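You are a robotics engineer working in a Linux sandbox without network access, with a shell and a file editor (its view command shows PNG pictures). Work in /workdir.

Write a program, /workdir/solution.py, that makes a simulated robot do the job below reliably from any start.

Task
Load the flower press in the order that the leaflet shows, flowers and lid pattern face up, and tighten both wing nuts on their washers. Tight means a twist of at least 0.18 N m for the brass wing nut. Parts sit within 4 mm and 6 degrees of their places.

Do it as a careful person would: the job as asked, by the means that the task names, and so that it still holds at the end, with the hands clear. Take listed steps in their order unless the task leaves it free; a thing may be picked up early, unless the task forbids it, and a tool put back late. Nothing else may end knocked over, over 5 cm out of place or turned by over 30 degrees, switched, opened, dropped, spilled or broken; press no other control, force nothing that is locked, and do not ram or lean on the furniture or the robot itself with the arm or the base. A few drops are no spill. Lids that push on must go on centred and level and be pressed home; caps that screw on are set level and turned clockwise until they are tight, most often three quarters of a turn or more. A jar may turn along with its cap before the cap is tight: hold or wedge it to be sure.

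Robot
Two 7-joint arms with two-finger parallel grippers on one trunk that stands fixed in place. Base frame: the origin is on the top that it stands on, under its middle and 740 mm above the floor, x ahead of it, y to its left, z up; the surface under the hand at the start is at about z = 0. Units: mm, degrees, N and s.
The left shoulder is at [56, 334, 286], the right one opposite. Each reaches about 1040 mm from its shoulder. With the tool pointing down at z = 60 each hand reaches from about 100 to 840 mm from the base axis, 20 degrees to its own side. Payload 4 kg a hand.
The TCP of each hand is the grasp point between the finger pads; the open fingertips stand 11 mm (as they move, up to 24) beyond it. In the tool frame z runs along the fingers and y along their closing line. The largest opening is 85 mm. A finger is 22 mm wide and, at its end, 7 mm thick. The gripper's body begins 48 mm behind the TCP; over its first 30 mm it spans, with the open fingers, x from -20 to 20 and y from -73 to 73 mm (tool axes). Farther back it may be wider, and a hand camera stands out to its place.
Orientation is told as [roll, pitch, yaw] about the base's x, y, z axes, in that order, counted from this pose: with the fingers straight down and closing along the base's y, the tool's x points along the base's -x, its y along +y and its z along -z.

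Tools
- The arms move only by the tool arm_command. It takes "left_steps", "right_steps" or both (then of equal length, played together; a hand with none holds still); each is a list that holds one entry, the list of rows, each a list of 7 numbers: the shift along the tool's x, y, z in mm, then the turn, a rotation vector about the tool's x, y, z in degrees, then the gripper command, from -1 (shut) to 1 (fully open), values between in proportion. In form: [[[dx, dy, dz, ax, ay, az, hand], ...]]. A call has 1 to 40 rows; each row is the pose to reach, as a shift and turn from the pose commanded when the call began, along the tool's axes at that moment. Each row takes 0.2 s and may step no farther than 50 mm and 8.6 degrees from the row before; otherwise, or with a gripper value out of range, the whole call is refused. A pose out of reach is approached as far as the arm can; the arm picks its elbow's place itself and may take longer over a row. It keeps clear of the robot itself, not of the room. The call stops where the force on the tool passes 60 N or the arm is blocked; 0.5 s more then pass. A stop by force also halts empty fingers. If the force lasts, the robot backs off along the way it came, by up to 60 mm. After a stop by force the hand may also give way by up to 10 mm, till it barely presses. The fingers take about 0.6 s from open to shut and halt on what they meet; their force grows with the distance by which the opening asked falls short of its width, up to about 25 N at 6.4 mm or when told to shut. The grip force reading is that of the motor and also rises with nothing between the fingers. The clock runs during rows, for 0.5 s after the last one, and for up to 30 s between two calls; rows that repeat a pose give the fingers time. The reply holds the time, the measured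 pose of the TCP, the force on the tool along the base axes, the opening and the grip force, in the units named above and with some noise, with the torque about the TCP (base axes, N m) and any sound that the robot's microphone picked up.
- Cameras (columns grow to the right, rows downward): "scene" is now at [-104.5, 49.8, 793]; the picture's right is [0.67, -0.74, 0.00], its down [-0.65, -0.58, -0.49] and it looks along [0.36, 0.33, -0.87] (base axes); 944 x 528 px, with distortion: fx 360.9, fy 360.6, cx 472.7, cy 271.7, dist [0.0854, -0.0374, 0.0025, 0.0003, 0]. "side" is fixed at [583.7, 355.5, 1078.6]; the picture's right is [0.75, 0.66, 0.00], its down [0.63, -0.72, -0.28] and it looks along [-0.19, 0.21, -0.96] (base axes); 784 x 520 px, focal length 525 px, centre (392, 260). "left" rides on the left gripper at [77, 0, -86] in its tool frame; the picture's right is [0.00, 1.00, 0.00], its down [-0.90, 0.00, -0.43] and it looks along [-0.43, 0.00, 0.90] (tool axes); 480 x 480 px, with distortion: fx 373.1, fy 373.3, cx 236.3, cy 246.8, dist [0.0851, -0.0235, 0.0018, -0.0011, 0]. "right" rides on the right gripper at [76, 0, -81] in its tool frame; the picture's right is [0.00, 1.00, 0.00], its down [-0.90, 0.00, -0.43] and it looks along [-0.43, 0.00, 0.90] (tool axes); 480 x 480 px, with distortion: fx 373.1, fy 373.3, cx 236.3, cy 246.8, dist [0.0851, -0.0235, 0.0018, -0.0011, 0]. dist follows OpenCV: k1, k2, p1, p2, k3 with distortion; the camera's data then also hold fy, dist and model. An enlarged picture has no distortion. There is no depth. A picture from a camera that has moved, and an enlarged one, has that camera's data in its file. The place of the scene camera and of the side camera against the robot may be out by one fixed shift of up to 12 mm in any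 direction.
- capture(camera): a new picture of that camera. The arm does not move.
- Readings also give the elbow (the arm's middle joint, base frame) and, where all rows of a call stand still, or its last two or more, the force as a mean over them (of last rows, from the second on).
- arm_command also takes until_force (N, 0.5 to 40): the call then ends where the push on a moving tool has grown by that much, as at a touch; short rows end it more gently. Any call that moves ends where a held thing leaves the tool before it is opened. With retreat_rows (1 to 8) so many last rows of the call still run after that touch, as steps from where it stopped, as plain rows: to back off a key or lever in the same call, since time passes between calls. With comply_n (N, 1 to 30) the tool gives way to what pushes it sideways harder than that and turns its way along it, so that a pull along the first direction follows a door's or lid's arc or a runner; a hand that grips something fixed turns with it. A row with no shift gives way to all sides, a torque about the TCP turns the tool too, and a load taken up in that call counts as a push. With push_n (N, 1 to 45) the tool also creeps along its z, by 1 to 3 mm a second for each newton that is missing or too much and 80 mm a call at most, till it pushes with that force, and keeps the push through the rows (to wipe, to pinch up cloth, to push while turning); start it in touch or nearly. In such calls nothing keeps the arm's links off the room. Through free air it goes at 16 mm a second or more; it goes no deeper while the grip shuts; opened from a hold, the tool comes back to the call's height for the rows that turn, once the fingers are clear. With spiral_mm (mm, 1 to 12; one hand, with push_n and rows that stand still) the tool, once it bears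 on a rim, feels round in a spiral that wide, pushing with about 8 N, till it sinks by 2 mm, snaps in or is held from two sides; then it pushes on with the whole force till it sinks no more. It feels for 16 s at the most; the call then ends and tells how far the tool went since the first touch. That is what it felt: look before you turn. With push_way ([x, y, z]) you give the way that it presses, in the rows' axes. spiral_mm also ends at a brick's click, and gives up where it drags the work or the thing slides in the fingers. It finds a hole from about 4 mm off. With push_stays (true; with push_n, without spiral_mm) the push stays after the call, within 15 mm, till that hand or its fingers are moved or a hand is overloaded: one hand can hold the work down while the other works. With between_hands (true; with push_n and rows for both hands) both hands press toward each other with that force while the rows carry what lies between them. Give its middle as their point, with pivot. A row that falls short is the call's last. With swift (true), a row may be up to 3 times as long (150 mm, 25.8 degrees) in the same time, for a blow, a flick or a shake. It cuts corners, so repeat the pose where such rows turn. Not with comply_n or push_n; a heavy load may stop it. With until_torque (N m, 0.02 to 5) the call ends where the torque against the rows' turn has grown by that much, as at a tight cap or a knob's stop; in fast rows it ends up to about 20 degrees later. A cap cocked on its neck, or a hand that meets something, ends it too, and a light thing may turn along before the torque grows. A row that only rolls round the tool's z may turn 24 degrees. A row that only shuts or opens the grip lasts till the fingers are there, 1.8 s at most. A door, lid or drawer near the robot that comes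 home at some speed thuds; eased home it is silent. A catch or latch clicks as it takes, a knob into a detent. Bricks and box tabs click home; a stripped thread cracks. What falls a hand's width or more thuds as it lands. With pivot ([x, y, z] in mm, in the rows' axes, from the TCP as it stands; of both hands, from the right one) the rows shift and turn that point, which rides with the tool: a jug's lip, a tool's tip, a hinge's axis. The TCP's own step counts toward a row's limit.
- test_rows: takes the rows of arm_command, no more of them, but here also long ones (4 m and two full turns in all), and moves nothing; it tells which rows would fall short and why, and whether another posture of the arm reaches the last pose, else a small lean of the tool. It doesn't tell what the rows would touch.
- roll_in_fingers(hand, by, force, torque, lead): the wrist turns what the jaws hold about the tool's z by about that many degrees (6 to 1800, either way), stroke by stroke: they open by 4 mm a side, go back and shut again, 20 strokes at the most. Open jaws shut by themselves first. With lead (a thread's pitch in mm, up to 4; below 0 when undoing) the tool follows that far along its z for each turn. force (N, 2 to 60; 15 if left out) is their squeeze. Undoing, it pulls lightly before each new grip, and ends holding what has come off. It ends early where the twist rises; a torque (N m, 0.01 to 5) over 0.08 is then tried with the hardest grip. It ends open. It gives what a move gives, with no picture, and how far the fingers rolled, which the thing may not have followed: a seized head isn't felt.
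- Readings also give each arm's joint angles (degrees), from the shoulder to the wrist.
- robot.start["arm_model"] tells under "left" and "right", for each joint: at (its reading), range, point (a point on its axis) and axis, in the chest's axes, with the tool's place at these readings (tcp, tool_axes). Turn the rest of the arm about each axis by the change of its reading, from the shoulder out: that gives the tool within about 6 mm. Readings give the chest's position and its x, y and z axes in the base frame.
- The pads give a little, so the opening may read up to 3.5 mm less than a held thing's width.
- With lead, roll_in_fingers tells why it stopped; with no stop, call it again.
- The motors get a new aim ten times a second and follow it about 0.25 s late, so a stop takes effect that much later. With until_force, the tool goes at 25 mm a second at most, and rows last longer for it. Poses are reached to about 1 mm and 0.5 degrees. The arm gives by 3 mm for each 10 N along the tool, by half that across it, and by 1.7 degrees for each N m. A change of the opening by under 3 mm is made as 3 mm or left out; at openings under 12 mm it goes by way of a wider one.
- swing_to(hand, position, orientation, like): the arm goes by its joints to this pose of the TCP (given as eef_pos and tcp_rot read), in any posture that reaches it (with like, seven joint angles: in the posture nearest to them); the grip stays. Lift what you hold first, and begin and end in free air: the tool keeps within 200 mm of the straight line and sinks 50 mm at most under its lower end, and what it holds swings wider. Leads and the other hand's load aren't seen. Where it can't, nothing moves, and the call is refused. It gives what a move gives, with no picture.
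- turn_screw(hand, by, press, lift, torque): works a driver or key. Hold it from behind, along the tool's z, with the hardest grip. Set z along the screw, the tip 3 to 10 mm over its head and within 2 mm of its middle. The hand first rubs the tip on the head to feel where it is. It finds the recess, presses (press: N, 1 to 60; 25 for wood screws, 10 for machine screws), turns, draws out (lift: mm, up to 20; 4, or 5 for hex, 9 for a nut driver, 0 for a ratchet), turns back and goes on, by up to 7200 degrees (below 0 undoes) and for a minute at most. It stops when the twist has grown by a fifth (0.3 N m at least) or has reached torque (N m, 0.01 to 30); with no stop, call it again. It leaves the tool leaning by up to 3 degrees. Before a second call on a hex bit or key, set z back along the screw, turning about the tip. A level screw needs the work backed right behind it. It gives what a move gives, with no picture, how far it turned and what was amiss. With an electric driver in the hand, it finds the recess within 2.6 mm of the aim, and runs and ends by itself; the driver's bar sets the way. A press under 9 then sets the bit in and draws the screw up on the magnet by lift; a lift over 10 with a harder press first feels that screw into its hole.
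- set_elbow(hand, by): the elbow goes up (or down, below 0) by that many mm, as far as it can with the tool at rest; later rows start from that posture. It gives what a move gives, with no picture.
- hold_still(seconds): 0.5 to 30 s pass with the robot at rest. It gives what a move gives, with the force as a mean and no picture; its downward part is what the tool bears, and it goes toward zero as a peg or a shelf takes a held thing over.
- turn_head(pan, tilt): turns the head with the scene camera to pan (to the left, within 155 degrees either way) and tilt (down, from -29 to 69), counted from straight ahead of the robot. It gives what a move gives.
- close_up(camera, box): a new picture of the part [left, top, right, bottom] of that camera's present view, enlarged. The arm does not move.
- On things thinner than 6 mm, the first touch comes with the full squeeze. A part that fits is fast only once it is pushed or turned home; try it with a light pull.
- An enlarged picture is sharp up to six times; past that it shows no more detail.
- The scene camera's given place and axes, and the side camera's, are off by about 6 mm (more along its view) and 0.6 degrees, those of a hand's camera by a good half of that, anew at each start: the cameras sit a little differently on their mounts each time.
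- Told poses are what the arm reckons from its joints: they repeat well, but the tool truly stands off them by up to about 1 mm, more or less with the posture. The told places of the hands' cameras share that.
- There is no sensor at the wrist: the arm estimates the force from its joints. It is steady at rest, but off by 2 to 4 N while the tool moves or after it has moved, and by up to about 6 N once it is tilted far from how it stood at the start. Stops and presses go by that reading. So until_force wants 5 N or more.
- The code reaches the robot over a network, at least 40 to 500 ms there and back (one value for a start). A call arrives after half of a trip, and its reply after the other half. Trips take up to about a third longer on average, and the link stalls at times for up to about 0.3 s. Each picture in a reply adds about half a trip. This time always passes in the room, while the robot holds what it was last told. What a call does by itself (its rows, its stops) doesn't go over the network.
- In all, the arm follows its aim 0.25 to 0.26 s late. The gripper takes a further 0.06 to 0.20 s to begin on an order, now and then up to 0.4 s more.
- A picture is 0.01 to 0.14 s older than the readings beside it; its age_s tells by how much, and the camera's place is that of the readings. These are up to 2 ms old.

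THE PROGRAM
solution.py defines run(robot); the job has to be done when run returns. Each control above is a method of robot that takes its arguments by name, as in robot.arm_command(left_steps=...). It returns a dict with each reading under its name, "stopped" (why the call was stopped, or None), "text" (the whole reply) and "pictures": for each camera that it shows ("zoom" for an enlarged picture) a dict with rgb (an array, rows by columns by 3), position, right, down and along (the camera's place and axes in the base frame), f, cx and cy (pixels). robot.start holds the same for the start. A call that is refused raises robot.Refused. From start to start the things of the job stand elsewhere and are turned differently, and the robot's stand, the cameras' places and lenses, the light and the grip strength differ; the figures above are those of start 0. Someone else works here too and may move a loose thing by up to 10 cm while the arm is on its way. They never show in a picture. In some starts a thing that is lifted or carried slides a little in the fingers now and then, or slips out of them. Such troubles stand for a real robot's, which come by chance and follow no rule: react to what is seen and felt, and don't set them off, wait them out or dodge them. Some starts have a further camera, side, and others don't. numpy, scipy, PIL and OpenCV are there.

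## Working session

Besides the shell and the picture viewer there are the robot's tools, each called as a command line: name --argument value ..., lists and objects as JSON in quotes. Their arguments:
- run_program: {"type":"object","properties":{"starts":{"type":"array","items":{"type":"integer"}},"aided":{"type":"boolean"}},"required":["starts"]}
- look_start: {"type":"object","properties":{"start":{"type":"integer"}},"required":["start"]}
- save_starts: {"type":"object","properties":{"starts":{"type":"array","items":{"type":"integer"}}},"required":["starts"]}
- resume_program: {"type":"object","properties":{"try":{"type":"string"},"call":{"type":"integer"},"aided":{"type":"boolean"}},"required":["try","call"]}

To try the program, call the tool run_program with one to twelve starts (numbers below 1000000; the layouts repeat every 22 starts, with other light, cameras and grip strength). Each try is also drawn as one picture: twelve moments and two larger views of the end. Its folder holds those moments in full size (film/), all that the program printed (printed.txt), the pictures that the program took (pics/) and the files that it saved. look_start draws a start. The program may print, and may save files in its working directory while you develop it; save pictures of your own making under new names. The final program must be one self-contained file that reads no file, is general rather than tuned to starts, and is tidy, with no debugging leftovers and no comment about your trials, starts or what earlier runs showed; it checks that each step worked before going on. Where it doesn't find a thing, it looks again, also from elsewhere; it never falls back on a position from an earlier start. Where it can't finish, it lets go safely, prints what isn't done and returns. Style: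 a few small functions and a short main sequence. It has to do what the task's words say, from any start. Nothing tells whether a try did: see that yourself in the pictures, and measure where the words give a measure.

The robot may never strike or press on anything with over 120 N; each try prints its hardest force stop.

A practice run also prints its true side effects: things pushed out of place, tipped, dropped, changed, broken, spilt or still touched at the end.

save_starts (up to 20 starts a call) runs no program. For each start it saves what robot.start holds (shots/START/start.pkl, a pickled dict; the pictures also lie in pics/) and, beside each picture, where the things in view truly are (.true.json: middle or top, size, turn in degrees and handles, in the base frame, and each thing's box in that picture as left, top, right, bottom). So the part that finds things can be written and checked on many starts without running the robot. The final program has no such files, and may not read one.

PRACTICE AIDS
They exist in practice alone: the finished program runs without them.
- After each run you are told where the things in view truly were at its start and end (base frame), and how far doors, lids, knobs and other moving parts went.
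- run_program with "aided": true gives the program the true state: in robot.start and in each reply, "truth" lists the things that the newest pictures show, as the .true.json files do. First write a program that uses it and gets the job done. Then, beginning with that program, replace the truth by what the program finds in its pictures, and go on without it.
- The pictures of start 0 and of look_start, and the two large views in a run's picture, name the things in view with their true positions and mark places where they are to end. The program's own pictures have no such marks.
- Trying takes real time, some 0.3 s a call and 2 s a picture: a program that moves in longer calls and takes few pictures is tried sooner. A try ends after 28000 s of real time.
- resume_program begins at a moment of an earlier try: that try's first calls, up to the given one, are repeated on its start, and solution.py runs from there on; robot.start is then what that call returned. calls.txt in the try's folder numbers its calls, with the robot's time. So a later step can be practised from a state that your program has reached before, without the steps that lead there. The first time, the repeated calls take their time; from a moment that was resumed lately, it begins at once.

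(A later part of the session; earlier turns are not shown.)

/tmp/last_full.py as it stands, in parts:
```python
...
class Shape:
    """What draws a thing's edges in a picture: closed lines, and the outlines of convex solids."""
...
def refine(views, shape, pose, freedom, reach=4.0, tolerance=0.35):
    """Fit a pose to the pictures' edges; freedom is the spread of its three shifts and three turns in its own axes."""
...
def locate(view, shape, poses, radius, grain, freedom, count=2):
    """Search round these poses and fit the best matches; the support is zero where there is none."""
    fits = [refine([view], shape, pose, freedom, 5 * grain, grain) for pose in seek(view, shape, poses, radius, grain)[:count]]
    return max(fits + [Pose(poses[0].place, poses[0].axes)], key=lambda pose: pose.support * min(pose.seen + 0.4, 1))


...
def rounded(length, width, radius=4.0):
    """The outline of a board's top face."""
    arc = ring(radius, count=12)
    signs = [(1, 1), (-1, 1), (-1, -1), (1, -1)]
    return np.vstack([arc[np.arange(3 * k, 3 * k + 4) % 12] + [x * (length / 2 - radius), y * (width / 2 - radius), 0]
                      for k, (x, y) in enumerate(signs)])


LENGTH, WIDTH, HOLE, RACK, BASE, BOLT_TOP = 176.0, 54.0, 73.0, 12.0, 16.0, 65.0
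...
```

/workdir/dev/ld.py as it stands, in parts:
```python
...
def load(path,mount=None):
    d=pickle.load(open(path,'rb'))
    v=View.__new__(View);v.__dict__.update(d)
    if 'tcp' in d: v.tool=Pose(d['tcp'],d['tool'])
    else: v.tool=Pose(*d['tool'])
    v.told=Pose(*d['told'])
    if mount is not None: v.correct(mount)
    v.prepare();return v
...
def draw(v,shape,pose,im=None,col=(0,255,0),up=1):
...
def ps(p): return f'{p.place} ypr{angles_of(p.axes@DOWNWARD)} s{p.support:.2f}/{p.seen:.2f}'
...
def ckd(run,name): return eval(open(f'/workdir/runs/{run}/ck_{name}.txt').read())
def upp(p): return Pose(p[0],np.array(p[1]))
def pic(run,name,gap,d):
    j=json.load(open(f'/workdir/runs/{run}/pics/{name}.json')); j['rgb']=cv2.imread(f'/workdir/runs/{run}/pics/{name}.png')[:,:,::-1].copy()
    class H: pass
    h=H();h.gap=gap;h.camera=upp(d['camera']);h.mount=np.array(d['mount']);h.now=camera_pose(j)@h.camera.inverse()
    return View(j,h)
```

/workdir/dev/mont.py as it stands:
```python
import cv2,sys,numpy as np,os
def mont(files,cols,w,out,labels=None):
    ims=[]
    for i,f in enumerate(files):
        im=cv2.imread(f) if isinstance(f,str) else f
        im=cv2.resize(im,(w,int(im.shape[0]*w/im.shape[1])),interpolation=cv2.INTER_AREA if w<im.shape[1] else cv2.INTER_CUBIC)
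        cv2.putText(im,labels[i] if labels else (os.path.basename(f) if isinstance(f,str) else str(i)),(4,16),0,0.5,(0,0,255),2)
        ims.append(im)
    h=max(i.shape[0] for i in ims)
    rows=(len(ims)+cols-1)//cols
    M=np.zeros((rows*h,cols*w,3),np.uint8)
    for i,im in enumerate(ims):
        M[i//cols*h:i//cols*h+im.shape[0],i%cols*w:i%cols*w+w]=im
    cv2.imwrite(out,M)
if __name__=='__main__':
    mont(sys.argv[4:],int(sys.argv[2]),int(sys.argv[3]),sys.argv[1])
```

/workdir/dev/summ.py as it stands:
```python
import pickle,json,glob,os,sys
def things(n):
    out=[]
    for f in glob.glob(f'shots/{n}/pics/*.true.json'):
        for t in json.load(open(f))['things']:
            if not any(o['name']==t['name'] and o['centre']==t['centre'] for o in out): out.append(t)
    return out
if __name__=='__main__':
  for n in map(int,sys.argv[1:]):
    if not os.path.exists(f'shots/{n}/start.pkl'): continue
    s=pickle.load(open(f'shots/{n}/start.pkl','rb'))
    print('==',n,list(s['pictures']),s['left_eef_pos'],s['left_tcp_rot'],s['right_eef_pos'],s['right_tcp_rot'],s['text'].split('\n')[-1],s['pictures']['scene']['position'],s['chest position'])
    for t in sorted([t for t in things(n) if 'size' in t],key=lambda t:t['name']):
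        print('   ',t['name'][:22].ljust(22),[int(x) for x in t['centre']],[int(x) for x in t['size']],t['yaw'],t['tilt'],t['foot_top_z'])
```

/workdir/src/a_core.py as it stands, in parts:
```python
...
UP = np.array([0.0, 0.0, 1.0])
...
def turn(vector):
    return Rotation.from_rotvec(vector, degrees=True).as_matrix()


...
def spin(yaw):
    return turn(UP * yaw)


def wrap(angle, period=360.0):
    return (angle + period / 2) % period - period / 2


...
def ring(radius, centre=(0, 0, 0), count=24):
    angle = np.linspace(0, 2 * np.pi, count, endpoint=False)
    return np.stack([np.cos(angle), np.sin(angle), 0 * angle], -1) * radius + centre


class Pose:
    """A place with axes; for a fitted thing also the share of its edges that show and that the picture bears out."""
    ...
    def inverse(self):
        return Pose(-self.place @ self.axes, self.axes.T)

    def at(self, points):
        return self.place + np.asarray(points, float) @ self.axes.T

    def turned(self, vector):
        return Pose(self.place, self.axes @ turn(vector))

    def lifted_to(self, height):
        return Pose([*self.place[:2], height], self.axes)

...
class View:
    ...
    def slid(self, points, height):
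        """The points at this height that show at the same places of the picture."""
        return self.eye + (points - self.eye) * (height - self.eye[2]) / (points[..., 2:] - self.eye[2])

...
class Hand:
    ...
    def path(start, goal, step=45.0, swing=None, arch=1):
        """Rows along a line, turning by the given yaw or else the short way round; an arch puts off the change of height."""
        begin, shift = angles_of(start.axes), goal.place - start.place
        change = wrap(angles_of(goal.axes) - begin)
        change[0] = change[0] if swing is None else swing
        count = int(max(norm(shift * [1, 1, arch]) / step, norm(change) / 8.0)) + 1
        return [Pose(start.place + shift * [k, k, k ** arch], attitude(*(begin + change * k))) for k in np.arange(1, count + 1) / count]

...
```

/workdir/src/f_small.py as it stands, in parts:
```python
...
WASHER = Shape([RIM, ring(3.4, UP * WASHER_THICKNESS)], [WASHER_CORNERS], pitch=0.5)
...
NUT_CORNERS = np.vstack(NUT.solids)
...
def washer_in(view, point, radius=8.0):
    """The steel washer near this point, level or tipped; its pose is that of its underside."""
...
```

View /workdir/view/a.png

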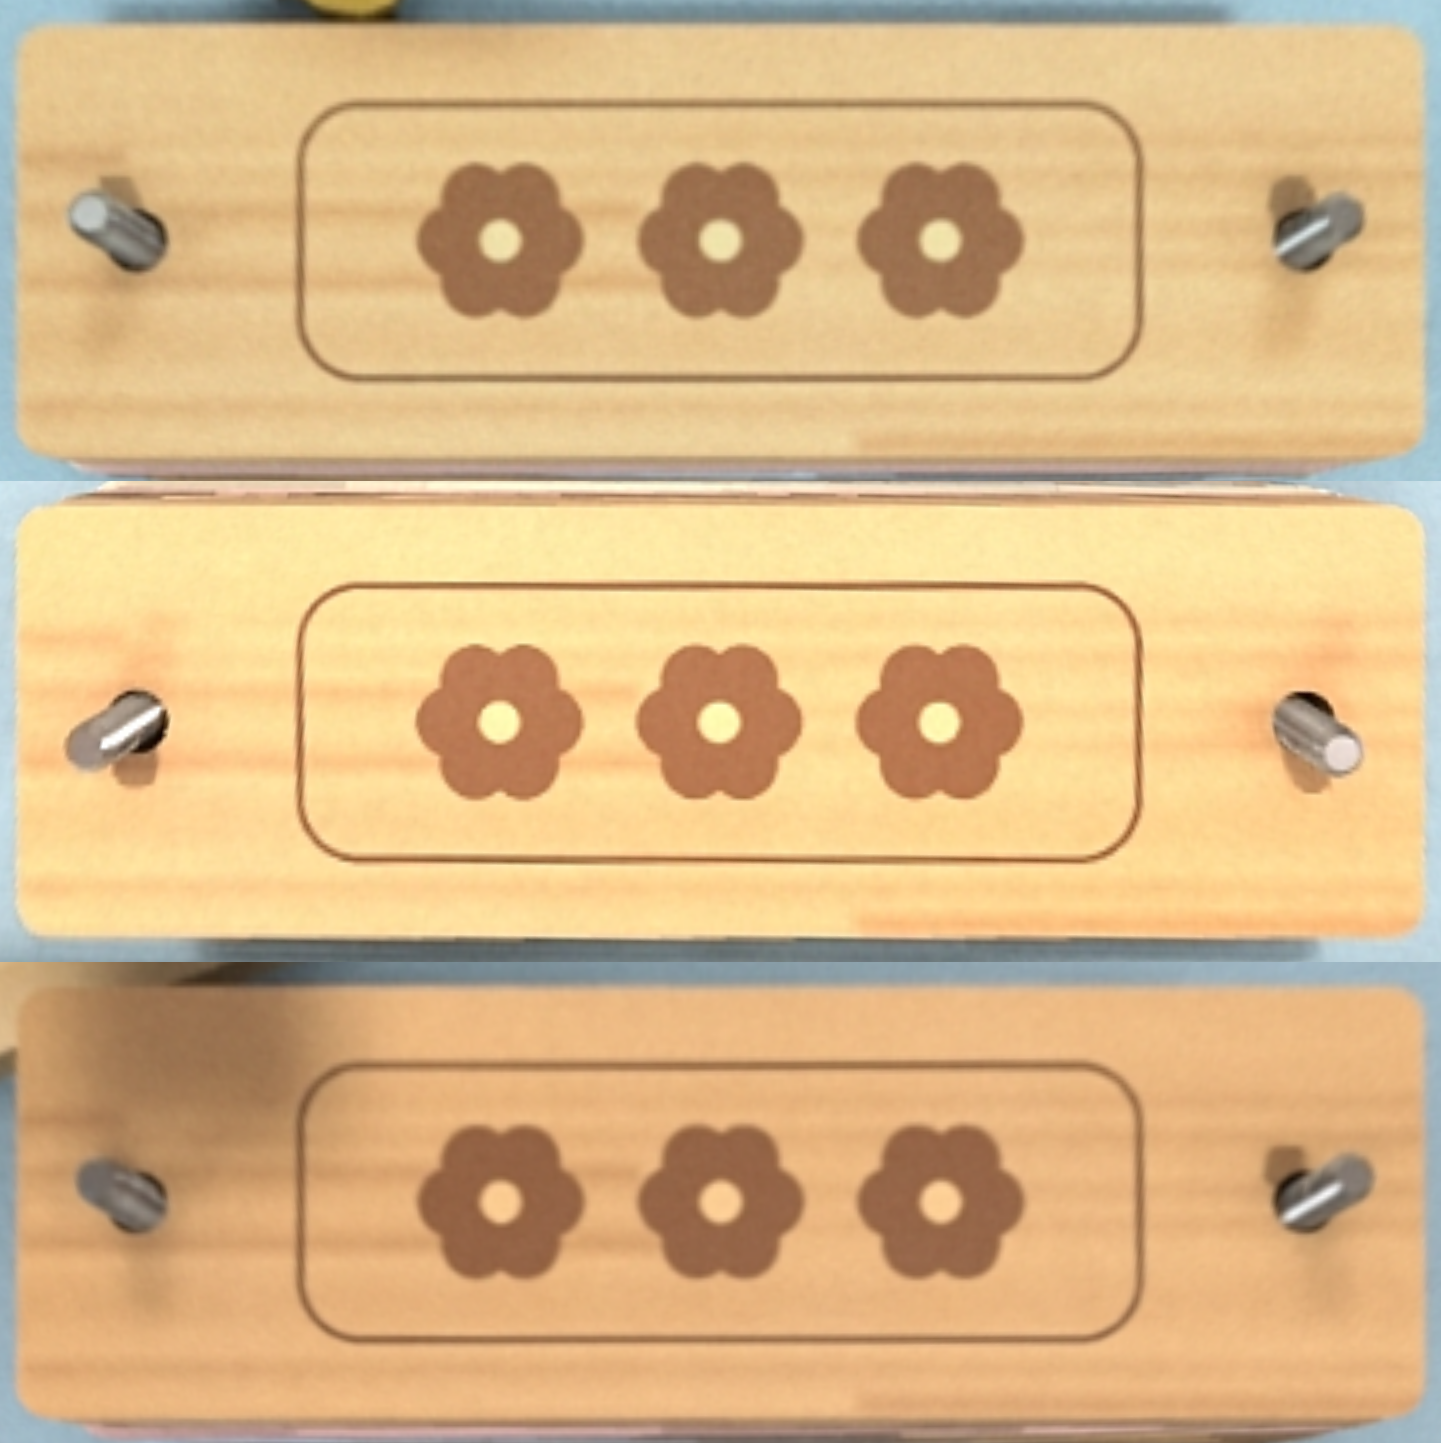

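```bash
cd /workdir && cat > dev/t41.py <<'EOF'
exec(open('dev/ld.py').read())
LID = Shape([rounded(LENGTH, WIDTH), rounded(105, 34.4, 7)] + [ring(r, (x, 0, 0)) for x in (-27.5, 0, 27.5) for r in (2.7, 9.7)], pitch=2.0)
for run in sys.argv[1:]:
  for end,nxt in ((-1,'left2'),(1,'left0')):
    d=ckd(run,f'rundown{end}'); press=upp(d['bench']['press'][1]); top=d['bench']['top'][1]
    t0=d['time']; t1=ckd(run,nxt)['time']
    calls=[l.split() for l in open(f'runs/{run}/calls.txt') if l[0].isdigit()]
    caps=[float(c[1]) for c in calls if c[3]=='capture']
    fs=sorted(glob.glob(f'runs/{run}/pics/*_{d["side"]}.json'),key=lambda f:int(os.path.basename(f).split('_')[0]))
    fs=fs[len(fs)-len(caps):]
    out=[];y0=press.yaw;T=time.time()
    for f,t in zip(fs,caps):
        if not t0<t<t1: continue
        j=json.load(open(f))
        if j['position'][2]>200: continue
        v=pic(run,os.path.basename(f)[:-5],4,d)
        pivot=press@Pose([end*HOLE,0,top])
        best=Pose(UP)
        for k in (0,-3,-6,-10,-14,-19):
            if best.support<0.93:
                fit=refine([v],LID,pivot.turned(UP*k)@Pose([-end*HOLE,0,0]),(1.5,1.5,0,0,0,2),2.5,0.8)
                best=max(best,fit,key=lambda p:p.support)
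        out.append(f'{wrap(best.yaw-y0):.1f}/{best.support:.2f}')
        if best.support>0.8: press=best+UP*-top
    print(run,end,' '.join(out),round(time.time()-T,1))
EOF
python dev/t41.py 036_start17 036_start5 036_start8
```

```text
036_start17 -1 -0.9/0.65 -1.3/0.64 -1.1/0.67 -1.1/0.69 -0.9/0.63 -1.0/0.65 -1.2/0.65 -0.5/0.60 -10.3/0.40 -1.0/0.64 -0.1/0.63 -0.6/0.77 -0.2/0.87 -0.2/0.87 -0.1/0.87 -0.2/0.87 -0.3/0.86 -0.1/0.83 -0.5/0.81 -0.5/0.96 -0.4/0.84 -2.6/0.86 -2.5/0.87 -2.8/0.87 -3.9/0.86 -7.6/0.87 -19.4/0.88 -34.4/0.87 7.5
036_start17 1 0.0/0.89 0.2/0.94 -0.0/0.79 -0.1/0.84 -0.1/0.87 0.2/0.92 -2.1/0.81 -2.6/0.61 -1.2/0.86 0.2/0.85 0.1/0.88 -0.6/0.96 -0.7/0.80 -0.5/0.88 -2.3/0.91 -8.5/0.96 3.5
036_start5 -1 -0.2/0.89 0.3/0.93 -0.2/0.89 0.0/0.92 0.1/0.92 0.3/0.88 0.2/0.90 0.2/0.91 -0.0/0.90 0.0/0.91 0.2/0.87 -0.2/0.93 -0.5/0.87 -0.2/0.92 -0.1/0.93 0.1/0.88 -0.0/0.90 -0.1/0.92 -0.1/0.90 -0.2/0.93 -0.1/0.88 -1.5/0.93 -1.5/0.89 -1.5/0.91 5.9
036_start5 1 -0.1/0.81 -0.1/0.88 0.5/0.87 -0.2/0.69 0.0/0.86 -1.6/0.78 0.2/0.71 0.1/0.63 0.1/0.68 -0.0/0.73 -1.9/0.63 -0.5/0.84 -1.9/0.66 -1.8/0.64 -0.8/0.52 -0.8/0.78 -0.6/0.69 -0.5/0.63 -1.1/0.66 -1.1/0.74 -1.9/0.64 -0.7/0.83 -2.2/0.70 5.8
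036_start8 -1 -0.1/0.74 -0.2/0.70 -0.2/0.81 -0.1/0.90 0.6/0.82 -0.3/0.74 -0.1/0.92 0.2/0.86 0.2/0.72 0.6/0.75 0.2/0.73 0.1/0.73 0.2/0.72 0.3/0.79 0.7/0.72 0.5/0.78 0.3/0.89 -1.9/0.70 -0.1/0.70 0.1/0.78 -1.0/0.74 -1.1/0.70 5.8
036_start8 1 0.1/0.90 -0.2/0.88 -0.5/0.91 -0.2/0.92 -0.2/0.91 -0.2/0.91 -0.5/0.93 -0.4/0.91 -0.4/0.89 -0.5/0.92 -0.9/0.87 -1.2/0.88 -1.6/0.90 -1.4/0.92 -1.7/0.91 3.9
```

```bash
cd /workdir && cat > dev/t41.py <<'EOF'
exec(open('dev/ld.py').read())
FL=ring(1,count=36)*(8.7+1.7*np.abs(np.cos(np.radians(np.arange(36)*30))))[:,None]
LID = Shape([rounded(LENGTH, WIDTH), rounded(105, 34.4, 7)] + [FL+[x,0,0] for x in (-27.5, 0, 27.5)], pitch=2.0)
ims=[]
for run in sys.argv[1:]:
  for end,nxt in ((-1,'left2'),(1,'left0')):
    d=ckd(run,f'rundown{end}'); press=upp(d['bench']['press'][1]); top=d['bench']['top'][1]
    t0=d['time']; t1=ckd(run,nxt)['time']
    calls=[l.split() for l in open(f'runs/{run}/calls.txt') if l[0].isdigit()]
    caps=[float(c[1]) for c in calls if c[3]=='capture']
    fs=sorted(glob.glob(f'runs/{run}/pics/*_{d["side"]}.json'),key=lambda f:int(os.path.basename(f).split('_')[0]))
    fs=fs[len(fs)-len(caps):]
    out=[];y0=press.yaw;T=time.time()
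    for f,t in zip(fs,caps):
        if not t0<t<t1: continue
        j=json.load(open(f))
        if j['position'][2]>200: continue
        v=pic(run,os.path.basename(f)[:-5],4,d)
        pivot=press@Pose([end*HOLE,0,top])
        best=Pose(UP)
        for k in (0,-3,-6,-10,-14,-19):
            if best.support<0.9:
                fit=refine([v],LID,pivot.turned(UP*k)@Pose([-end*HOLE,0,0]),(1.5,1.5,1,0,0,2),2.5,0.8)
                best=max(best,fit,key=lambda p:p.support)
        out.append(f'{wrap(best.yaw-y0):.1f}/{best.support:.2f}')
        if best.support<0.7: ims.append(draw(v,LID,best))
        if best.support>0.6: press=best.lifted_to(press.place[2])
    print(run,end,' '.join(out),round(time.time()-T,1))
mont(ims[::max(1,len(ims)//6)][:6],3,480,'view/a.png')
EOF
python dev/t41.py 036_start17 036_start5 036_start8
```

```text
036_start17 -1 -0.9/0.68 -0.8/0.70 -0.9/0.73 -1.1/0.71 -1.0/0.68 -1.1/0.67 -1.2/0.63 -1.3/0.57 -0.8/0.56 -1.4/0.75 -0.1/0.70 -0.5/0.66 -0.2/0.72 -0.3/0.72 -0.3/0.64 -0.2/0.71 -0.2/0.67 -0.5/0.60 -0.4/0.57 -0.5/0.73 -0.3/0.69 -2.7/0.68 -2.5/0.72 -2.8/0.72 -4.1/0.70 -7.6/0.70 -19.4/0.71 -33.3/0.59 9.1
036_start17 1 0.0/0.97 0.2/0.94 0.2/0.90 -0.1/0.86 0.1/0.89 0.2/0.92 -1.9/0.80 -1.7/0.79 0.5/0.91 0.2/0.92 0.1/0.96 -0.6/0.97 -0.5/0.86 -1.0/0.74 -2.0/0.84 -8.5/0.94 2.4
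036_start5 -1 0.2/0.96 0.2/1.00 -0.2/0.94 0.1/1.00 0.1/1.00 0.3/0.99 0.2/0.99 0.2/1.00 0.1/0.98 0.0/0.97 0.0/0.93 0.0/1.00 -0.5/0.93 -0.1/1.00 -0.1/1.00 0.1/0.98 -0.0/0.99 -0.1/1.00 -0.1/0.96 -0.2/0.99 0.1/0.94 -1.2/1.00 -1.5/0.99 -1.4/1.00 1.2
036_start5 1 -0.1/0.81 -0.0/0.90 -0.2/0.63 -0.2/0.56 -2.3/0.56 0.1/0.55 -7.1/0.50 -19.6/0.46 -0.3/0.75 -0.7/0.71 -6.1/0.57 -0.5/0.84 -1.9/0.67 -2.7/0.62 -5.4/0.49 -2.6/0.55 -10.1/0.55 -12.5/0.51 -18.0/0.46 -2.7/0.46 -1.9/0.65 -0.8/0.86 -2.0/0.71 6.9
036_start8 -1 -0.1/0.73 0.1/0.77 -0.0/0.87 -0.1/0.90 0.1/0.88 -0.1/0.75 -0.1/0.91 0.0/0.80 -0.1/0.78 0.6/0.76 0.3/0.74 0.1/0.70 0.2/0.76 0.4/0.85 0.4/0.89 0.6/0.77 0.3/0.91 -1.8/0.73 0.0/0.75 0.1/0.77 -1.0/0.78 -1.1/0.70 5.4
036_start8 1 0.1/0.91 -0.2/1.00 -0.3/0.99 -0.3/1.00 -0.3/1.00 -0.2/1.00 -0.3/1.00 -0.2/0.99 -0.3/0.96 -0.5/0.98 -0.9/0.89 -1.2/1.00 -1.5/0.97 -1.4/1.00 -1.8/0.99 1.0
```

View /workdir/view/a.png

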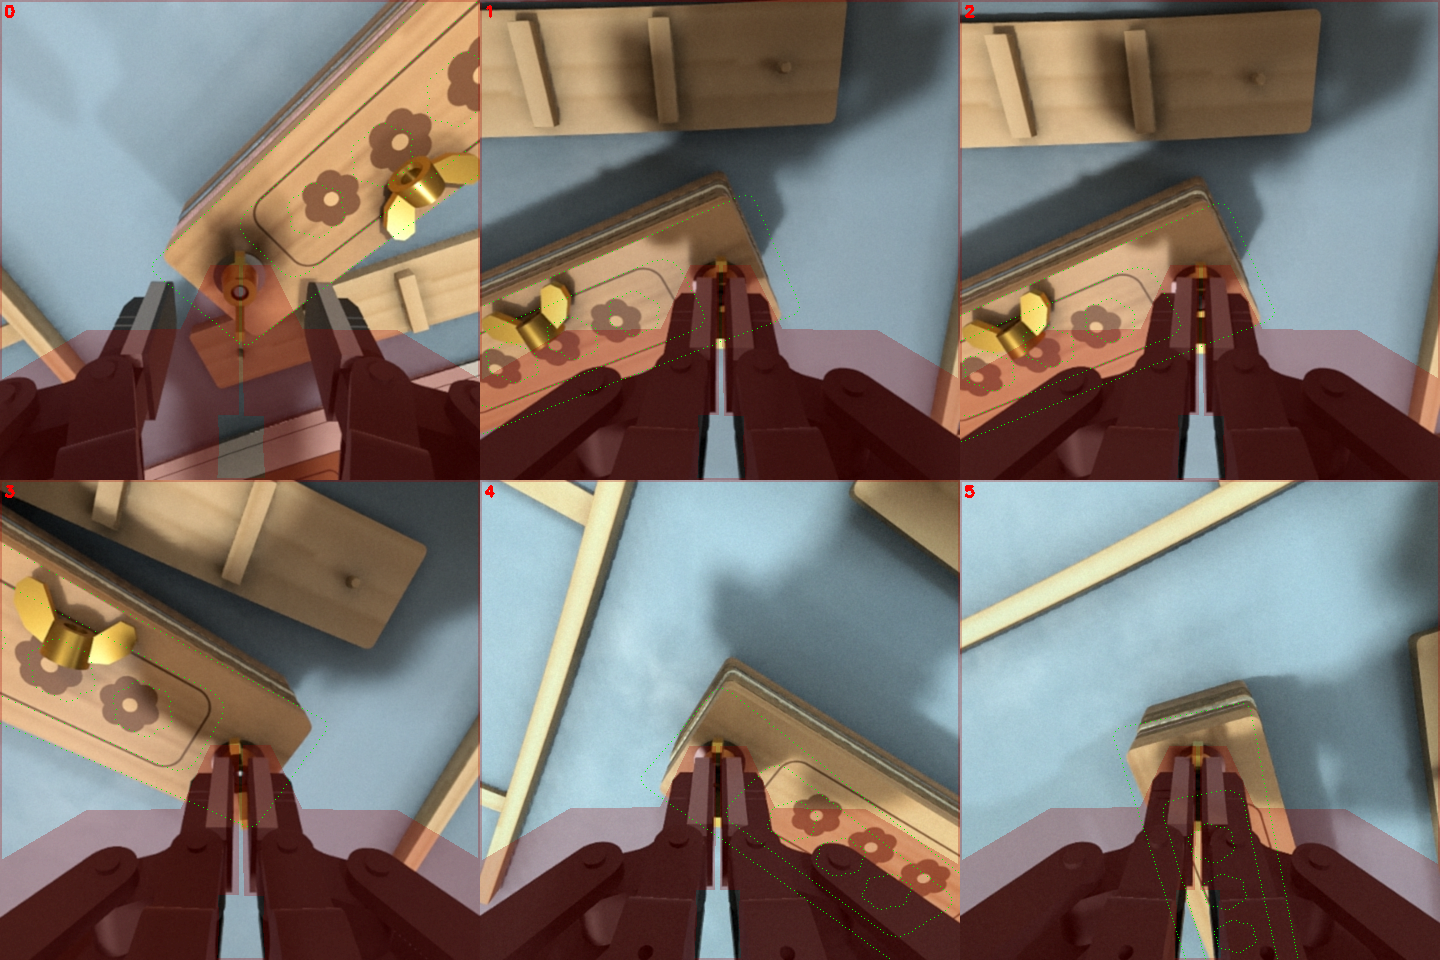

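```bash
cd /workdir && python - <<'EOF'
s=open('dev/t41.py').read()
s=s.replace("pivot=press@Pose([end*HOLE,0,top])","pivot=Pose([*upp(d['aim']).place[:2],press.place[2]+top],press.axes)")
s=s.replace("(1.5,1.5,1,0,0,2)","(1,1,0,0,0,2)").replace("best.support<0.7:","best.support<0.8:")
open('dev/t41.py','w').write(s)
EOF
python dev/t41.py 036_start17 036_start5 036_start8 2>&1 | cut -c1-420
```

```text
036_start17 -1 -1.0/0.91 -1.2/0.94 -1.1/0.95 -1.0/0.93 -0.8/0.94 -1.0/0.93 -1.1/0.90 -1.3/0.88 -1.1/0.80 -1.2/0.99 -0.4/0.91 -0.4/0.92 -0.0/0.93 -0.1/0.94 -0.0/0.94 -0.2/0.94 -0.4/0.91 -0.1/0.89 -0.5/0.83 -0.5/0.96 -0.5/0.91 -2.5/0.94 -2.5/0.94 -2.7/0.94 -4.0/0.94 -7.5/0.95 -19.4/0.94 -34.3/0.70 3.0
036_start17 1 3.3/0.70 0.4/0.81 0.3/0.76 -0.0/0.87 -0.0/0.90 0.2/0.92 -0.3/0.87 0.4/0.94 0.3/0.92 0.2/0.92 3.6/0.66 -0.4/0.80 -0.4/0.80 -1.3/0.91 -1.8/0.98 -8.5/0.96 2.6
036_start5 -1 0.2/0.96 0.3/1.00 0.0/0.97 0.0/1.00 0.1/1.00 0.4/0.99 0.2/0.99 0.2/1.00 0.1/0.97 0.1/0.97 0.1/0.92 0.1/1.00 -0.4/0.97 -0.1/1.00 -0.1/1.00 0.2/0.99 -0.0/0.99 -0.1/1.00 -0.1/0.96 -0.2/0.99 0.1/0.94 -1.1/1.00 -1.3/0.98 -1.5/1.00 1.2
036_start5 1 -0.1/0.80 0.2/0.87 0.5/0.91 0.2/0.94 -0.0/0.95 0.2/0.96 0.2/0.85 0.0/0.97 -0.1/0.92 -0.1/0.94 -2.3/0.67 -0.7/0.83 -0.9/0.63 1.2/0.64 -0.8/0.93 -0.3/0.56 -0.6/0.75 -0.6/0.97 -0.9/0.97 -0.7/0.93 -1.8/0.69 -0.7/0.83 -0.9/0.66 4.0
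036_start8 -1 -0.0/1.00 0.1/0.98 -0.1/0.92 -0.1/0.99 0.6/0.83 -0.0/0.97 -0.1/0.92 -1.8/0.85 0.1/0.96 0.6/0.98 0.3/1.00 0.2/0.98 0.2/0.89 0.1/0.99 0.7/0.84 0.2/0.97 0.2/0.95 -1.5/0.83 -0.0/0.96 0.1/0.99 -0.9/1.00 -1.0/0.99 2.2
036_start8 1 0.1/0.91 -0.2/1.00 -0.2/0.97 -0.2/0.99 -0.3/0.99 -0.3/1.00 -0.3/1.00 -0.2/0.99 -0.4/0.96 -0.5/0.99 -0.9/0.89 -1.2/1.00 -1.4/0.97 -1.4/1.00 -1.7/0.99 1.0
```

```bash
cd /workdir
for f in runs/027*/log.txt runs/03[2346]*/log.txt; do python - "$f" <<'EOF'
import sys
f=sys.argv[1];L=open(f).read().split('\n');out=[]
for i,l in enumerate(L):
    if l.startswith('TROUBLE') and 'slipped' in l and 'injected' not in l:
        nxt=[m for m in L[i:] if m.startswith('DONE')]
        prev=[m for m in L[:i] if m.startswith('DONE')]
        out.append('after '+' '.join(prev[-1].split()[1:-1])[:24] if prev else '?')
if out: print(f[5:-8],out)
EOF
done; grep -h "left the tool" runs/036_start14/log.txt | head -3 | cut -c1-250
```

```text
033_start12 ['after load layer 3 (card)', 'after load layer 4 (fern)']
033_start13 ['after load layer 1 (card)']
033_start9 ['after find the press']
034_start12 ['after find the press']
034_start13 ['after load layer 3 (card)', 'after load layer 7 (card)']
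034_start19 ['after load layer 3 (card)']
034_start9 ['after find the press', 'after find the press', 'after load layer 3 (card)']
036_start14 ['after find the press', 'after find the press', 'after find the press']
036_start21 ['after load layer 2 (daisy)', 'after tighten the first wing n', 'after tighten the first wing n']
036_start38 ['after load layer 4 (fern)', 'after load layer 4 (fern)', 'after load layer 4 (fern)']
TROUBLE the part has slipped out of the fingers 92.9 stopped in row 3 (left hand): the held thing left the tool; the commanded pose is now the measured one
TROUBLE the part has slipped out of the fingers 354.5 stopped in row 6 (left hand): the held thing left the tool; the commanded pose is now the measured one
TROUBLE the part has slipped out of the fingers 495.8 stopped in row 13 (left hand): the held thing left the tool; the commanded pose is now the measured one
```

```bash
cd /workdir && for r in 036_start38 036_start21; do echo == $r; awk '/DONE tighten the first/{f=1} f' runs/$r/log.txt | grep -v "board\|^bolts\|^top" | cut -c1-170 | head -42; done
```

```text
== 036_start38
DONE tighten the first wing nut 893.9
part? [ 665.78 -510.3     7.  ] [ 662.84 -507.13    0.41] ypr[ 55.73 -12.54  94.61] s0.88/1.00
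again [ 662.36 -507.54    9.1 ] ypr[54.54 -1.22 96.15] s0.99/1.00
twist 0
nut [ 661.49 -508.      6.46] ypr[54.69  0.15 95.62] s0.91/1.00
915s at grip [ 671.8 -514.8   23.6] [144.7   0.2  -0.2] err [-0.23 -0.12 -0.04] gap 44.8 F [ 0.  -3.8  1.9] T [ 0.46 -0.15  0.21] q [-21  61 -10  60  10  60 -24]  
917s gripped [ 671.9 -514.7   23.7] [144.7   0.2  -0.3] err [-0.13 -0.02  0.06] gap 33.9 F [ 0.  -3.8  2. ] T [ 0.45 -0.16  0.21] q [-21  61 -10  60  10  60 -24]  
INJECT 4 [556.6, -547.5, 127.9]
TROUBLE the part has slipped out of the fingers 924.8 injected: the held thing left the tool
NUT ON? [ 572.93 -509.53   99.29] ypr[104.7   17.8  109.52] s0.33/0.88 [ -9.33 -22.52  41.29]
part? [ 534.31 -528.95    7.  ] [ 539.81 -535.88    7.12] ypr[-142.06    2.07   95.56] s0.77/1.00
part? [ 335.47 -523.3     7.  ] [ 539.81 -535.88    7.12] ypr[-142.06    2.07   95.56] s0.77/1.00
part? [ 281.51 -704.47    7.  ] [ 539.81 -535.88    7.12] ypr[-142.06    2.07   95.56] s0.77/1.00
part? [ 265.37 -759.75    7.  ] [ 539.81 -535.88    7.12] ypr[-142.06    2.07   95.56] s0.77/1.00
part? [ 209.96 -482.23    7.  ] [ 539.81 -535.88    7.12] ypr[-142.06    2.07   95.56] s0.77/1.00
again [ 539.16 -536.05    9.21] ypr[-141.89    0.09   95.39] s1.00/1.00
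twist 180
nut [ 536.83 -537.73   13.85] ypr[-146.87    9.61  115.05] s0.85/0.26
TROUBLE the arm does not get there 953.9 None
NUT ON? [ 585.59 -487.88   55.64] ypr[122.39  -9.83  -5.45] s0.39/1.00 [ 3.82 -0.34 -2.36]
part? [ 533.89 -528.9     7.  ] [ 539.29 -535.91    7.66] ypr[-142.18    2.61   95.59] s0.82/1.00
again [ 538.8  -535.81    8.51] ypr[-141.89    0.29   95.43] s1.00/1.00
twist 120
nut [ 539.06 -536.57    7.02] ypr[-141.76   -0.13   95.82] s0.93/1.00
TROUBLE the arm does not get there 977.2 None
NUT ON? [ 583.47 -483.92   49.39] ypr[120.53 -15.    -4.29] s0.35/1.00 [ 1.99  3.4  -8.61]
part? [ 532.86 -528.65    7.  ] [ 537.48 -535.59    6.24] ypr[-141.18    1.36   95.21] s0.75/1.00
part? [ 335.6  -523.24    7.  ] [ 537.48 -535.59    6.24] ypr[-141.18    1.36   95.21] s0.75/1.00
part? [ 277.18 -705.66    7.  ] [ 537.48 -535.59    6.24] ypr[-141.18    1.36   95.21] s0.75/1.00
part? [ 265.16 -759.74    7.  ] [ 537.48 -535.59    6.24] ypr[-141.18    1.36   95.21] s0.75/1.00
part? [ 215.12 -467.37    7.  ] [ 537.48 -535.59    6.24] ypr[-141.18    1.36   95.21] s0.75/1.00
again [ 537.35 -535.5     9.23] ypr[-141.05    0.26   95.48] s1.00/1.00
twist 240
nut [ 510.89 -538.01    8.35] ypr[172.43   0.   100.17] s0.38/0.65
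TROUBLE the nut is not where it was 1007.2 None
NUT ON? [ 576.34 -486.83   46.94] ypr[130.47  -6.17   5.73] s0.37/1.00 [ -4.76   0.58 -11.06]
part? [ 532.9  -528.66    7.  ] [ 537.65 -535.77    7.54] ypr[-141.31    2.15   95.48] s0.74/1.00
part? [ 335.29 -523.6     7.  ] [ 537.65 -535.77    7.54] ypr[-141.31    2.15   95.48] s0.74/1.00
part? [ 277.12 -705.76    7.  ] [ 537.65 -535.77    7.54] ypr[-141.31    2.15   95.48] s0.74/1.00
part? [ 265.16 -759.96    7.  ] [ 537.65 -535.77    7.54] ypr[-141.31    2.15   95.48] s0.74/1.00
part? [ 212.48 -470.48    7.  ] [ 537.65 -535.77    7.54] ypr[-141.31    2.15   95.48] s0.74/1.00
part? [ 195.63 -484.76    7.  ] [ 537.65 -535.77    7.54] ypr[-141.31    2.15   95.48] s0.74/1.00
== 036_start21
DONE tighten the first wing nut 914.9
part? [387.01 559.15   7.  ] [395.91 561.78   9.33] ypr[-62.46  -4.64  92.27] s0.81/1.00
again [395.86 561.31   6.14] ypr[-61.75   3.38  93.36] s1.00/1.00
twist 180
nut [395.77 560.92   6.72] ypr[-61.76   0.37  95.65] s0.99/1.00
TROUBLE the arm does not get there 938.1 None
part? [388.04 558.3    7.  ] [395.8  561.27   7.42] ypr[-61.84   0.75  95.61] s0.94/1.00
again [395.31 561.06   9.34] ypr[-61.74  -0.53  96.34] s0.97/1.00
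twist 240
nut [395.74 557.97   1.75] ypr[-61.77  -5.07  99.06] s0.92/0.54
nut [395.85 558.26   1.93] ypr[-61.83  -5.16  99.24] s0.93/0.53
968s at grip [385.4 558.2  23.2] [-91.7  -0.2   0. ] err [-0.56 -0.76  0.97] gap 36.8 F [-0.5  1.5 -0.6] T [-0.34 -0.21  0.05] q [-29  38   9 116 -13  27 -41]  
970s gripped [386.  558.6  24.4] [-91.5   0.1   0.1] err [ 0.04 -0.36  2.17] gap 18.0 F [-2.9  2.4  5.6] T [-0.28 -0.24  0.01] q [-29  38   9 116 -13  26 -41]  
981s set down [437.2 626.4  83. ] [-170.3    0.1    0.2] err [-0.09 -0.09  0.12] gap 18.0 F [ 0.9 -1.5 -1.1] T [0.36 0.17 0.16] q [-43  38  -7  97   6  45  23]  
nut [436.88 622.17  62.84] ypr[-170.7    -0.28  117.73] s0.93/1.00
twist 0
nut [436.69 622.35  63.36] ypr[-171.63   -1.29  117.53] s0.99/1.00
997s at grip [434.5 632.8  77.4] [-81.9   0.3  -0. ] err [ 0.   -0.42  0.22] gap 44.8 F [ 0.5  0.1 -1.1] T [0.03 0.21 0.01] q [-30  39  14  98 -13  44 -48]  
998s gripped [434.6 633.   77.7] [-81.9   0.3   0.1] err [ 0.1  -0.22  0.52] gap 34.0 F [-0.1 -1.2  1. ] T [0.17 0.17 0.02] q [-30  39  14  98 -13  44 -48]  
TROUBLE the part has slipped out of the fingers 1001.1 stopped in row 4 (left hand): the held thing left the tool; the commanded pose is now the measured one
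NUT ON? [485.8  635.18  51.43] ypr[129.85  -7.69   5.11] s0.46/1.00 [-3.61 -1.79 -6.54]
part? [426.27 641.34  58.6 ] [424.74 650.26  60.7 ] ypr[12.24  0.19 95.56] s0.96/1.00
again [424.28 650.64  59.81] ypr[12.47 -1.16 95.59] s0.92/1.00
twist 180
nut [424.25 650.45  59.97] ypr[12.26 -0.28 95.58] s0.97/1.00
1030s at grip [427.3 638.3  76.6] [-78.   -0.1  -0.1] err [-0.19 -0.15  0.02] gap 44.0 F [-1.2 -3.6  0.1] T [ 0.44 -0.07  0.14] q [-30  39  15  98 -14  45 -50]  
1032s gripped [427.3 638.2  76.5] [-78.    0.   -0.1] err [-0.19 -0.25 -0.08] gap 34.0 F [-1.1 -3.6  0.4] T [ 0.43 -0.06  0.14] q [-30  39  15  98 -14  45 -50]  
INJECT 11 [429.2, 615.6, 121.8]
TROUBLE the part has slipped out of the fingers 1042.2 injected: the held thing left the tool
NUT ON? [492.24 646.9   76.51] ypr[-38.31 -13.14 119.49] s0.51/1.00 [ 2.41  9.52 18.53]
part? [451.5  621.03  58.6 ] [447.66 618.62  57.95] ypr[124.97  -4.97  94.7 ] s0.92/1.00
again [447.72 617.64  60.49] ypr[124.54  -0.05  95.09] s0.93/1.00
twist 0
nut [447.77 618.31  59.54] ypr[124.55   0.2   95.41] s0.94/1.00
1071s at grip [458.3 625.2  76.4] [-145.3    0.     0.3] err [ 0.72  0.2  -0.18] gap 44.0 F [-0.5 -0.6 -0.1] T [ 0.02 -0.01 -0.04] q [-42  41  -7  94   6  46  -3]  
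1073s gripped [458.4 625.2  76.8] [-145.3    0.1    0.3] err [0.82 0.2  0.22] gap 34.0 F [-0.3 -0.7  0.2] T [ 0.01 -0.02 -0.03] q [-42  41  -7  94   6  46  -3]  
TROUBLE the part has slipped out of the fingers 1076.2 stopped in row 6 (left hand): the held thing left the tool; the commanded pose is now the measured one
NUT ON? [487.61 634.77  46.78] ypr[134.19 -12.4    7.35] s0.45/1.00 [ -1.94  -2.51 -11.19]
part? [453.26 524.29   7.  ] [454.27 520.95  -5.23] ypr[90.02 24.88 -3.54] s0.67/1.00
again [452.72 528.65   3.06] ypr[91.27  3.53  2.02] s0.63/1.00
part? [450.6 526.1   7. ] [450.16 525.12  -2.2 ] ypr[101.01  -2.7    4.2 ] s0.56/1.00
again [465.08 539.02   6.41] ypr[-84.32 -14.28  97.86] s0.55/1.00
```

```bash
cd /workdir && cat > dev/t42.py <<'EOF'
exec(open('dev/ld.py').read())
for run,nut in (('036_start38',Pose([537.35,-535.5,7],spin(-141)@turn([95,0,0]))),('036_start21',Pose([395.8,561,6.7],spin(-61.8)@turn([95,0,0])))):
    d=ckd(run,'left2'); press=upp(d['bench']['press'][1]); print(run,ps(press),d['bench']['open_side'][1])
    rel=press.inverse()@nut; c=rel.at(NUT_CORNERS); print(ps(rel),c.min(0),c.max(0))
    d=ckd(run,'left14'); print(' first',ps(upp(d['bench']['press'][1])))
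EOF
python dev/t42.py; python dev/summ.py 21 | grep -i "nut\|base\|press"; ls runs/036_start21/pics | sort -n | grep png | tail -12 | tr '\n' ' '; ls runs/036_start38/pics | sort -n | grep png | tail -5 | tr '\n' ' '
```

```text
036_start38 [ 568.74 -558.89   -0.  ] ypr[79.38  0.    0.  ] s0.00/0.00 [0.9767887795358853, -0.2142047622551742, -0.0]
[17.21 35.16  7.  ] ypr[139.62   0.    95.  ] s0.00/0.00 [10.88 30.64  0.08] [40.35 58.65 13.92]
 first [ 568.85 -560.23    0.  ] ypr[79.45  0.    0.  ] s0.00/0.00
036_start21 [417.06 619.26  -0.03] ypr[13.68  0.    0.  ] s0.00/0.00 [0.1210762711853576, 0.9926432070768679, -0.0]
[-34.44 -51.58   6.73] ypr[-75.48   0.    95.  ] s0.00/0.00 [-55.7 -71.8  -0.2] [-32.6  -38.07  13.65]
 first [417.29 619.26   0.  ] ypr[14.71  0.    0.  ] s0.00/0.00
    brass wing nut         [492, 515, 6] [34, 13, 18] -116.0 95 [-2.0, 13.0]
    brass wing nut         [341, 541, 6] [34, 13, 18] -160.0 95 [-2.0, 13.0]
    flower press base      [417, 620, 33] [176, 54, 65] 15.0 0 [0.0, 65.0]
    flower press leaflet   [456, 219, 133] [420, 193, 265] 173.0 0 [0.0, 265.0]
    wooden press lid       [633, 428, 17] [176, 54, 10] 179.0 0 [12.0, 22.0]
920_zoom.png 922_left.png 923_zoom.png 925_left.png 927_left.png 929_left.png 930_zoom.png 931_zoom.png 933_left.png 934_zoom.png 937_left.png 941_left.png 903_right.png 904_zoom.png 908_right.png 909_zoom.png 913_right.png 
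```

```bash
cd /workdir && grep -n "washer\|WASHER\|TROUBLE\|low grip" runs/036_start38/log.txt | sed -n 1,40p | cut -c1-130 | grep -v "does not get\|nut is not" | head -30; cat > dev/t43.py <<'EOF'
exec(open('dev/ld.py').read())
d=ckd('036_start38','left6');ims=[]
for n in (366,400,423):
    v=pic('036_start38',f'{n}_zoom',32,d)
    p=v.slid(v.eye+v.axes@[(240-v.centre[0])/v.focal[0]*len(v.rgb)/480,(240-v.centre[1])/v.focal[0],1],15)
    h=len(v.rgb)/2
    p=v.slid(v.eye+v.axes@[(h-v.centre[0])/v.focal[0],(h-v.centre[1])/v.focal[0],1],15)
    a=locate(v,WASHER,[Pose(p)],10,0.4,(2,2,6,0,0,0));b=refine([v],WASHER,a,(1,1,6,0,0,0),0.8,0.2)
    w=washer_in(v,p,10)
    print(n,v.rgb.shape,norm(v.eye-p),ps(a),'|',ps(b),'|',ps(w))
    ims.append(draw(v,WASHER,w,draw(v,WASHER,b),(0,0,255)))
mont(ims,3,500,'view/a.png')
EOF
python dev/t43.py
```

```text
89:TROUBLE the part has slipped out of the fingers 208.0 stopped in row 15 (right hand): the held thing left the tool; the command
95:TROUBLE the part has slipped out of the fingers 227.1 stopped in row 4 (right hand): the held thing left the tool; the commande
102:TROUBLE the part has slipped out of the fingers 248.4 stopped in row 5 (right hand): the held thing left the tool; the command
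184:washer [ 444.49 -532.65   20.58] ypr[-0.28 49.77 -2.09] s0.73/1.00
187:TROUBLE the fingers closed on nothing 472.4 None
189:WASHER ON? [-11.73 -13.92 -24.6 ] 0.31
203:washer [ 444.87 -532.5    21.02] ypr[-0.32 50.42 -2.22] s0.76/1.00
206:TROUBLE the fingers closed on nothing 502.4 None
208:WASHER ON? [0.29 2.84 0.33] 0.31
215:washer [ 444.5  -532.37   20.1 ] ypr[-0.19 49.84 -1.32] s0.74/1.00
216:low grip [ 454.08 -522.79   39.77] ypr[-135.  -61. -180.] s0.00/0.00 21
217:washer [ 443.47 -532.61   15.72] ypr[0. 0. 0.] s0.97/1.00
232:WASHER ON? [-0.25  0.63 -0.02] 0.93
233:DONE fit the first washer 564.3
241:washer [ 437.98 -582.59   14.96] ypr[0. 0. 0.] s0.93/1.00
251:WASHER ON? [-0.15 -0.11  0.41] 0.95
252:DONE fit the second washer 598.0
366:TROUBLE the part has slipped out of the fingers 924.8 injected: the held thing left the tool
366 (480, 480, 3) 196.40700103088136 [ 444.68 -532.13   18.15] ypr[0. 0. 0.] s0.92/1.00 | [ 445.05 -532.16   18.88] ypr[0. 0. 0.] s0.67/1.00 | [ 444.44 -532.21   20.8 ] ypr[-0.28 49.77 -2.09] s0.73/1.00
400 (480, 480, 3) 196.17443871963707 [ 444.33 -531.95   18.03] ypr[0. 0. 0.] s0.92/1.00 | [ 444.33 -532.01   17.82] ypr[0. 0. 0.] s0.66/1.00 | [ 444.2  -532.02   20.91] ypr[-0.31 50.42 -2.21] s0.76/1.00
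423 (480, 480, 3) 196.90717386064225 [ 444.66 -531.96   18.05] ypr[0. 0. 0.] s0.92/1.00 | [ 445.06 -531.99   18.85] ypr[0. 0. 0.] s0.72/1.00 | [ 444.19 -532.05   20.16] ypr[-0.19 49.84 -1.32] s0.74/1.00
```

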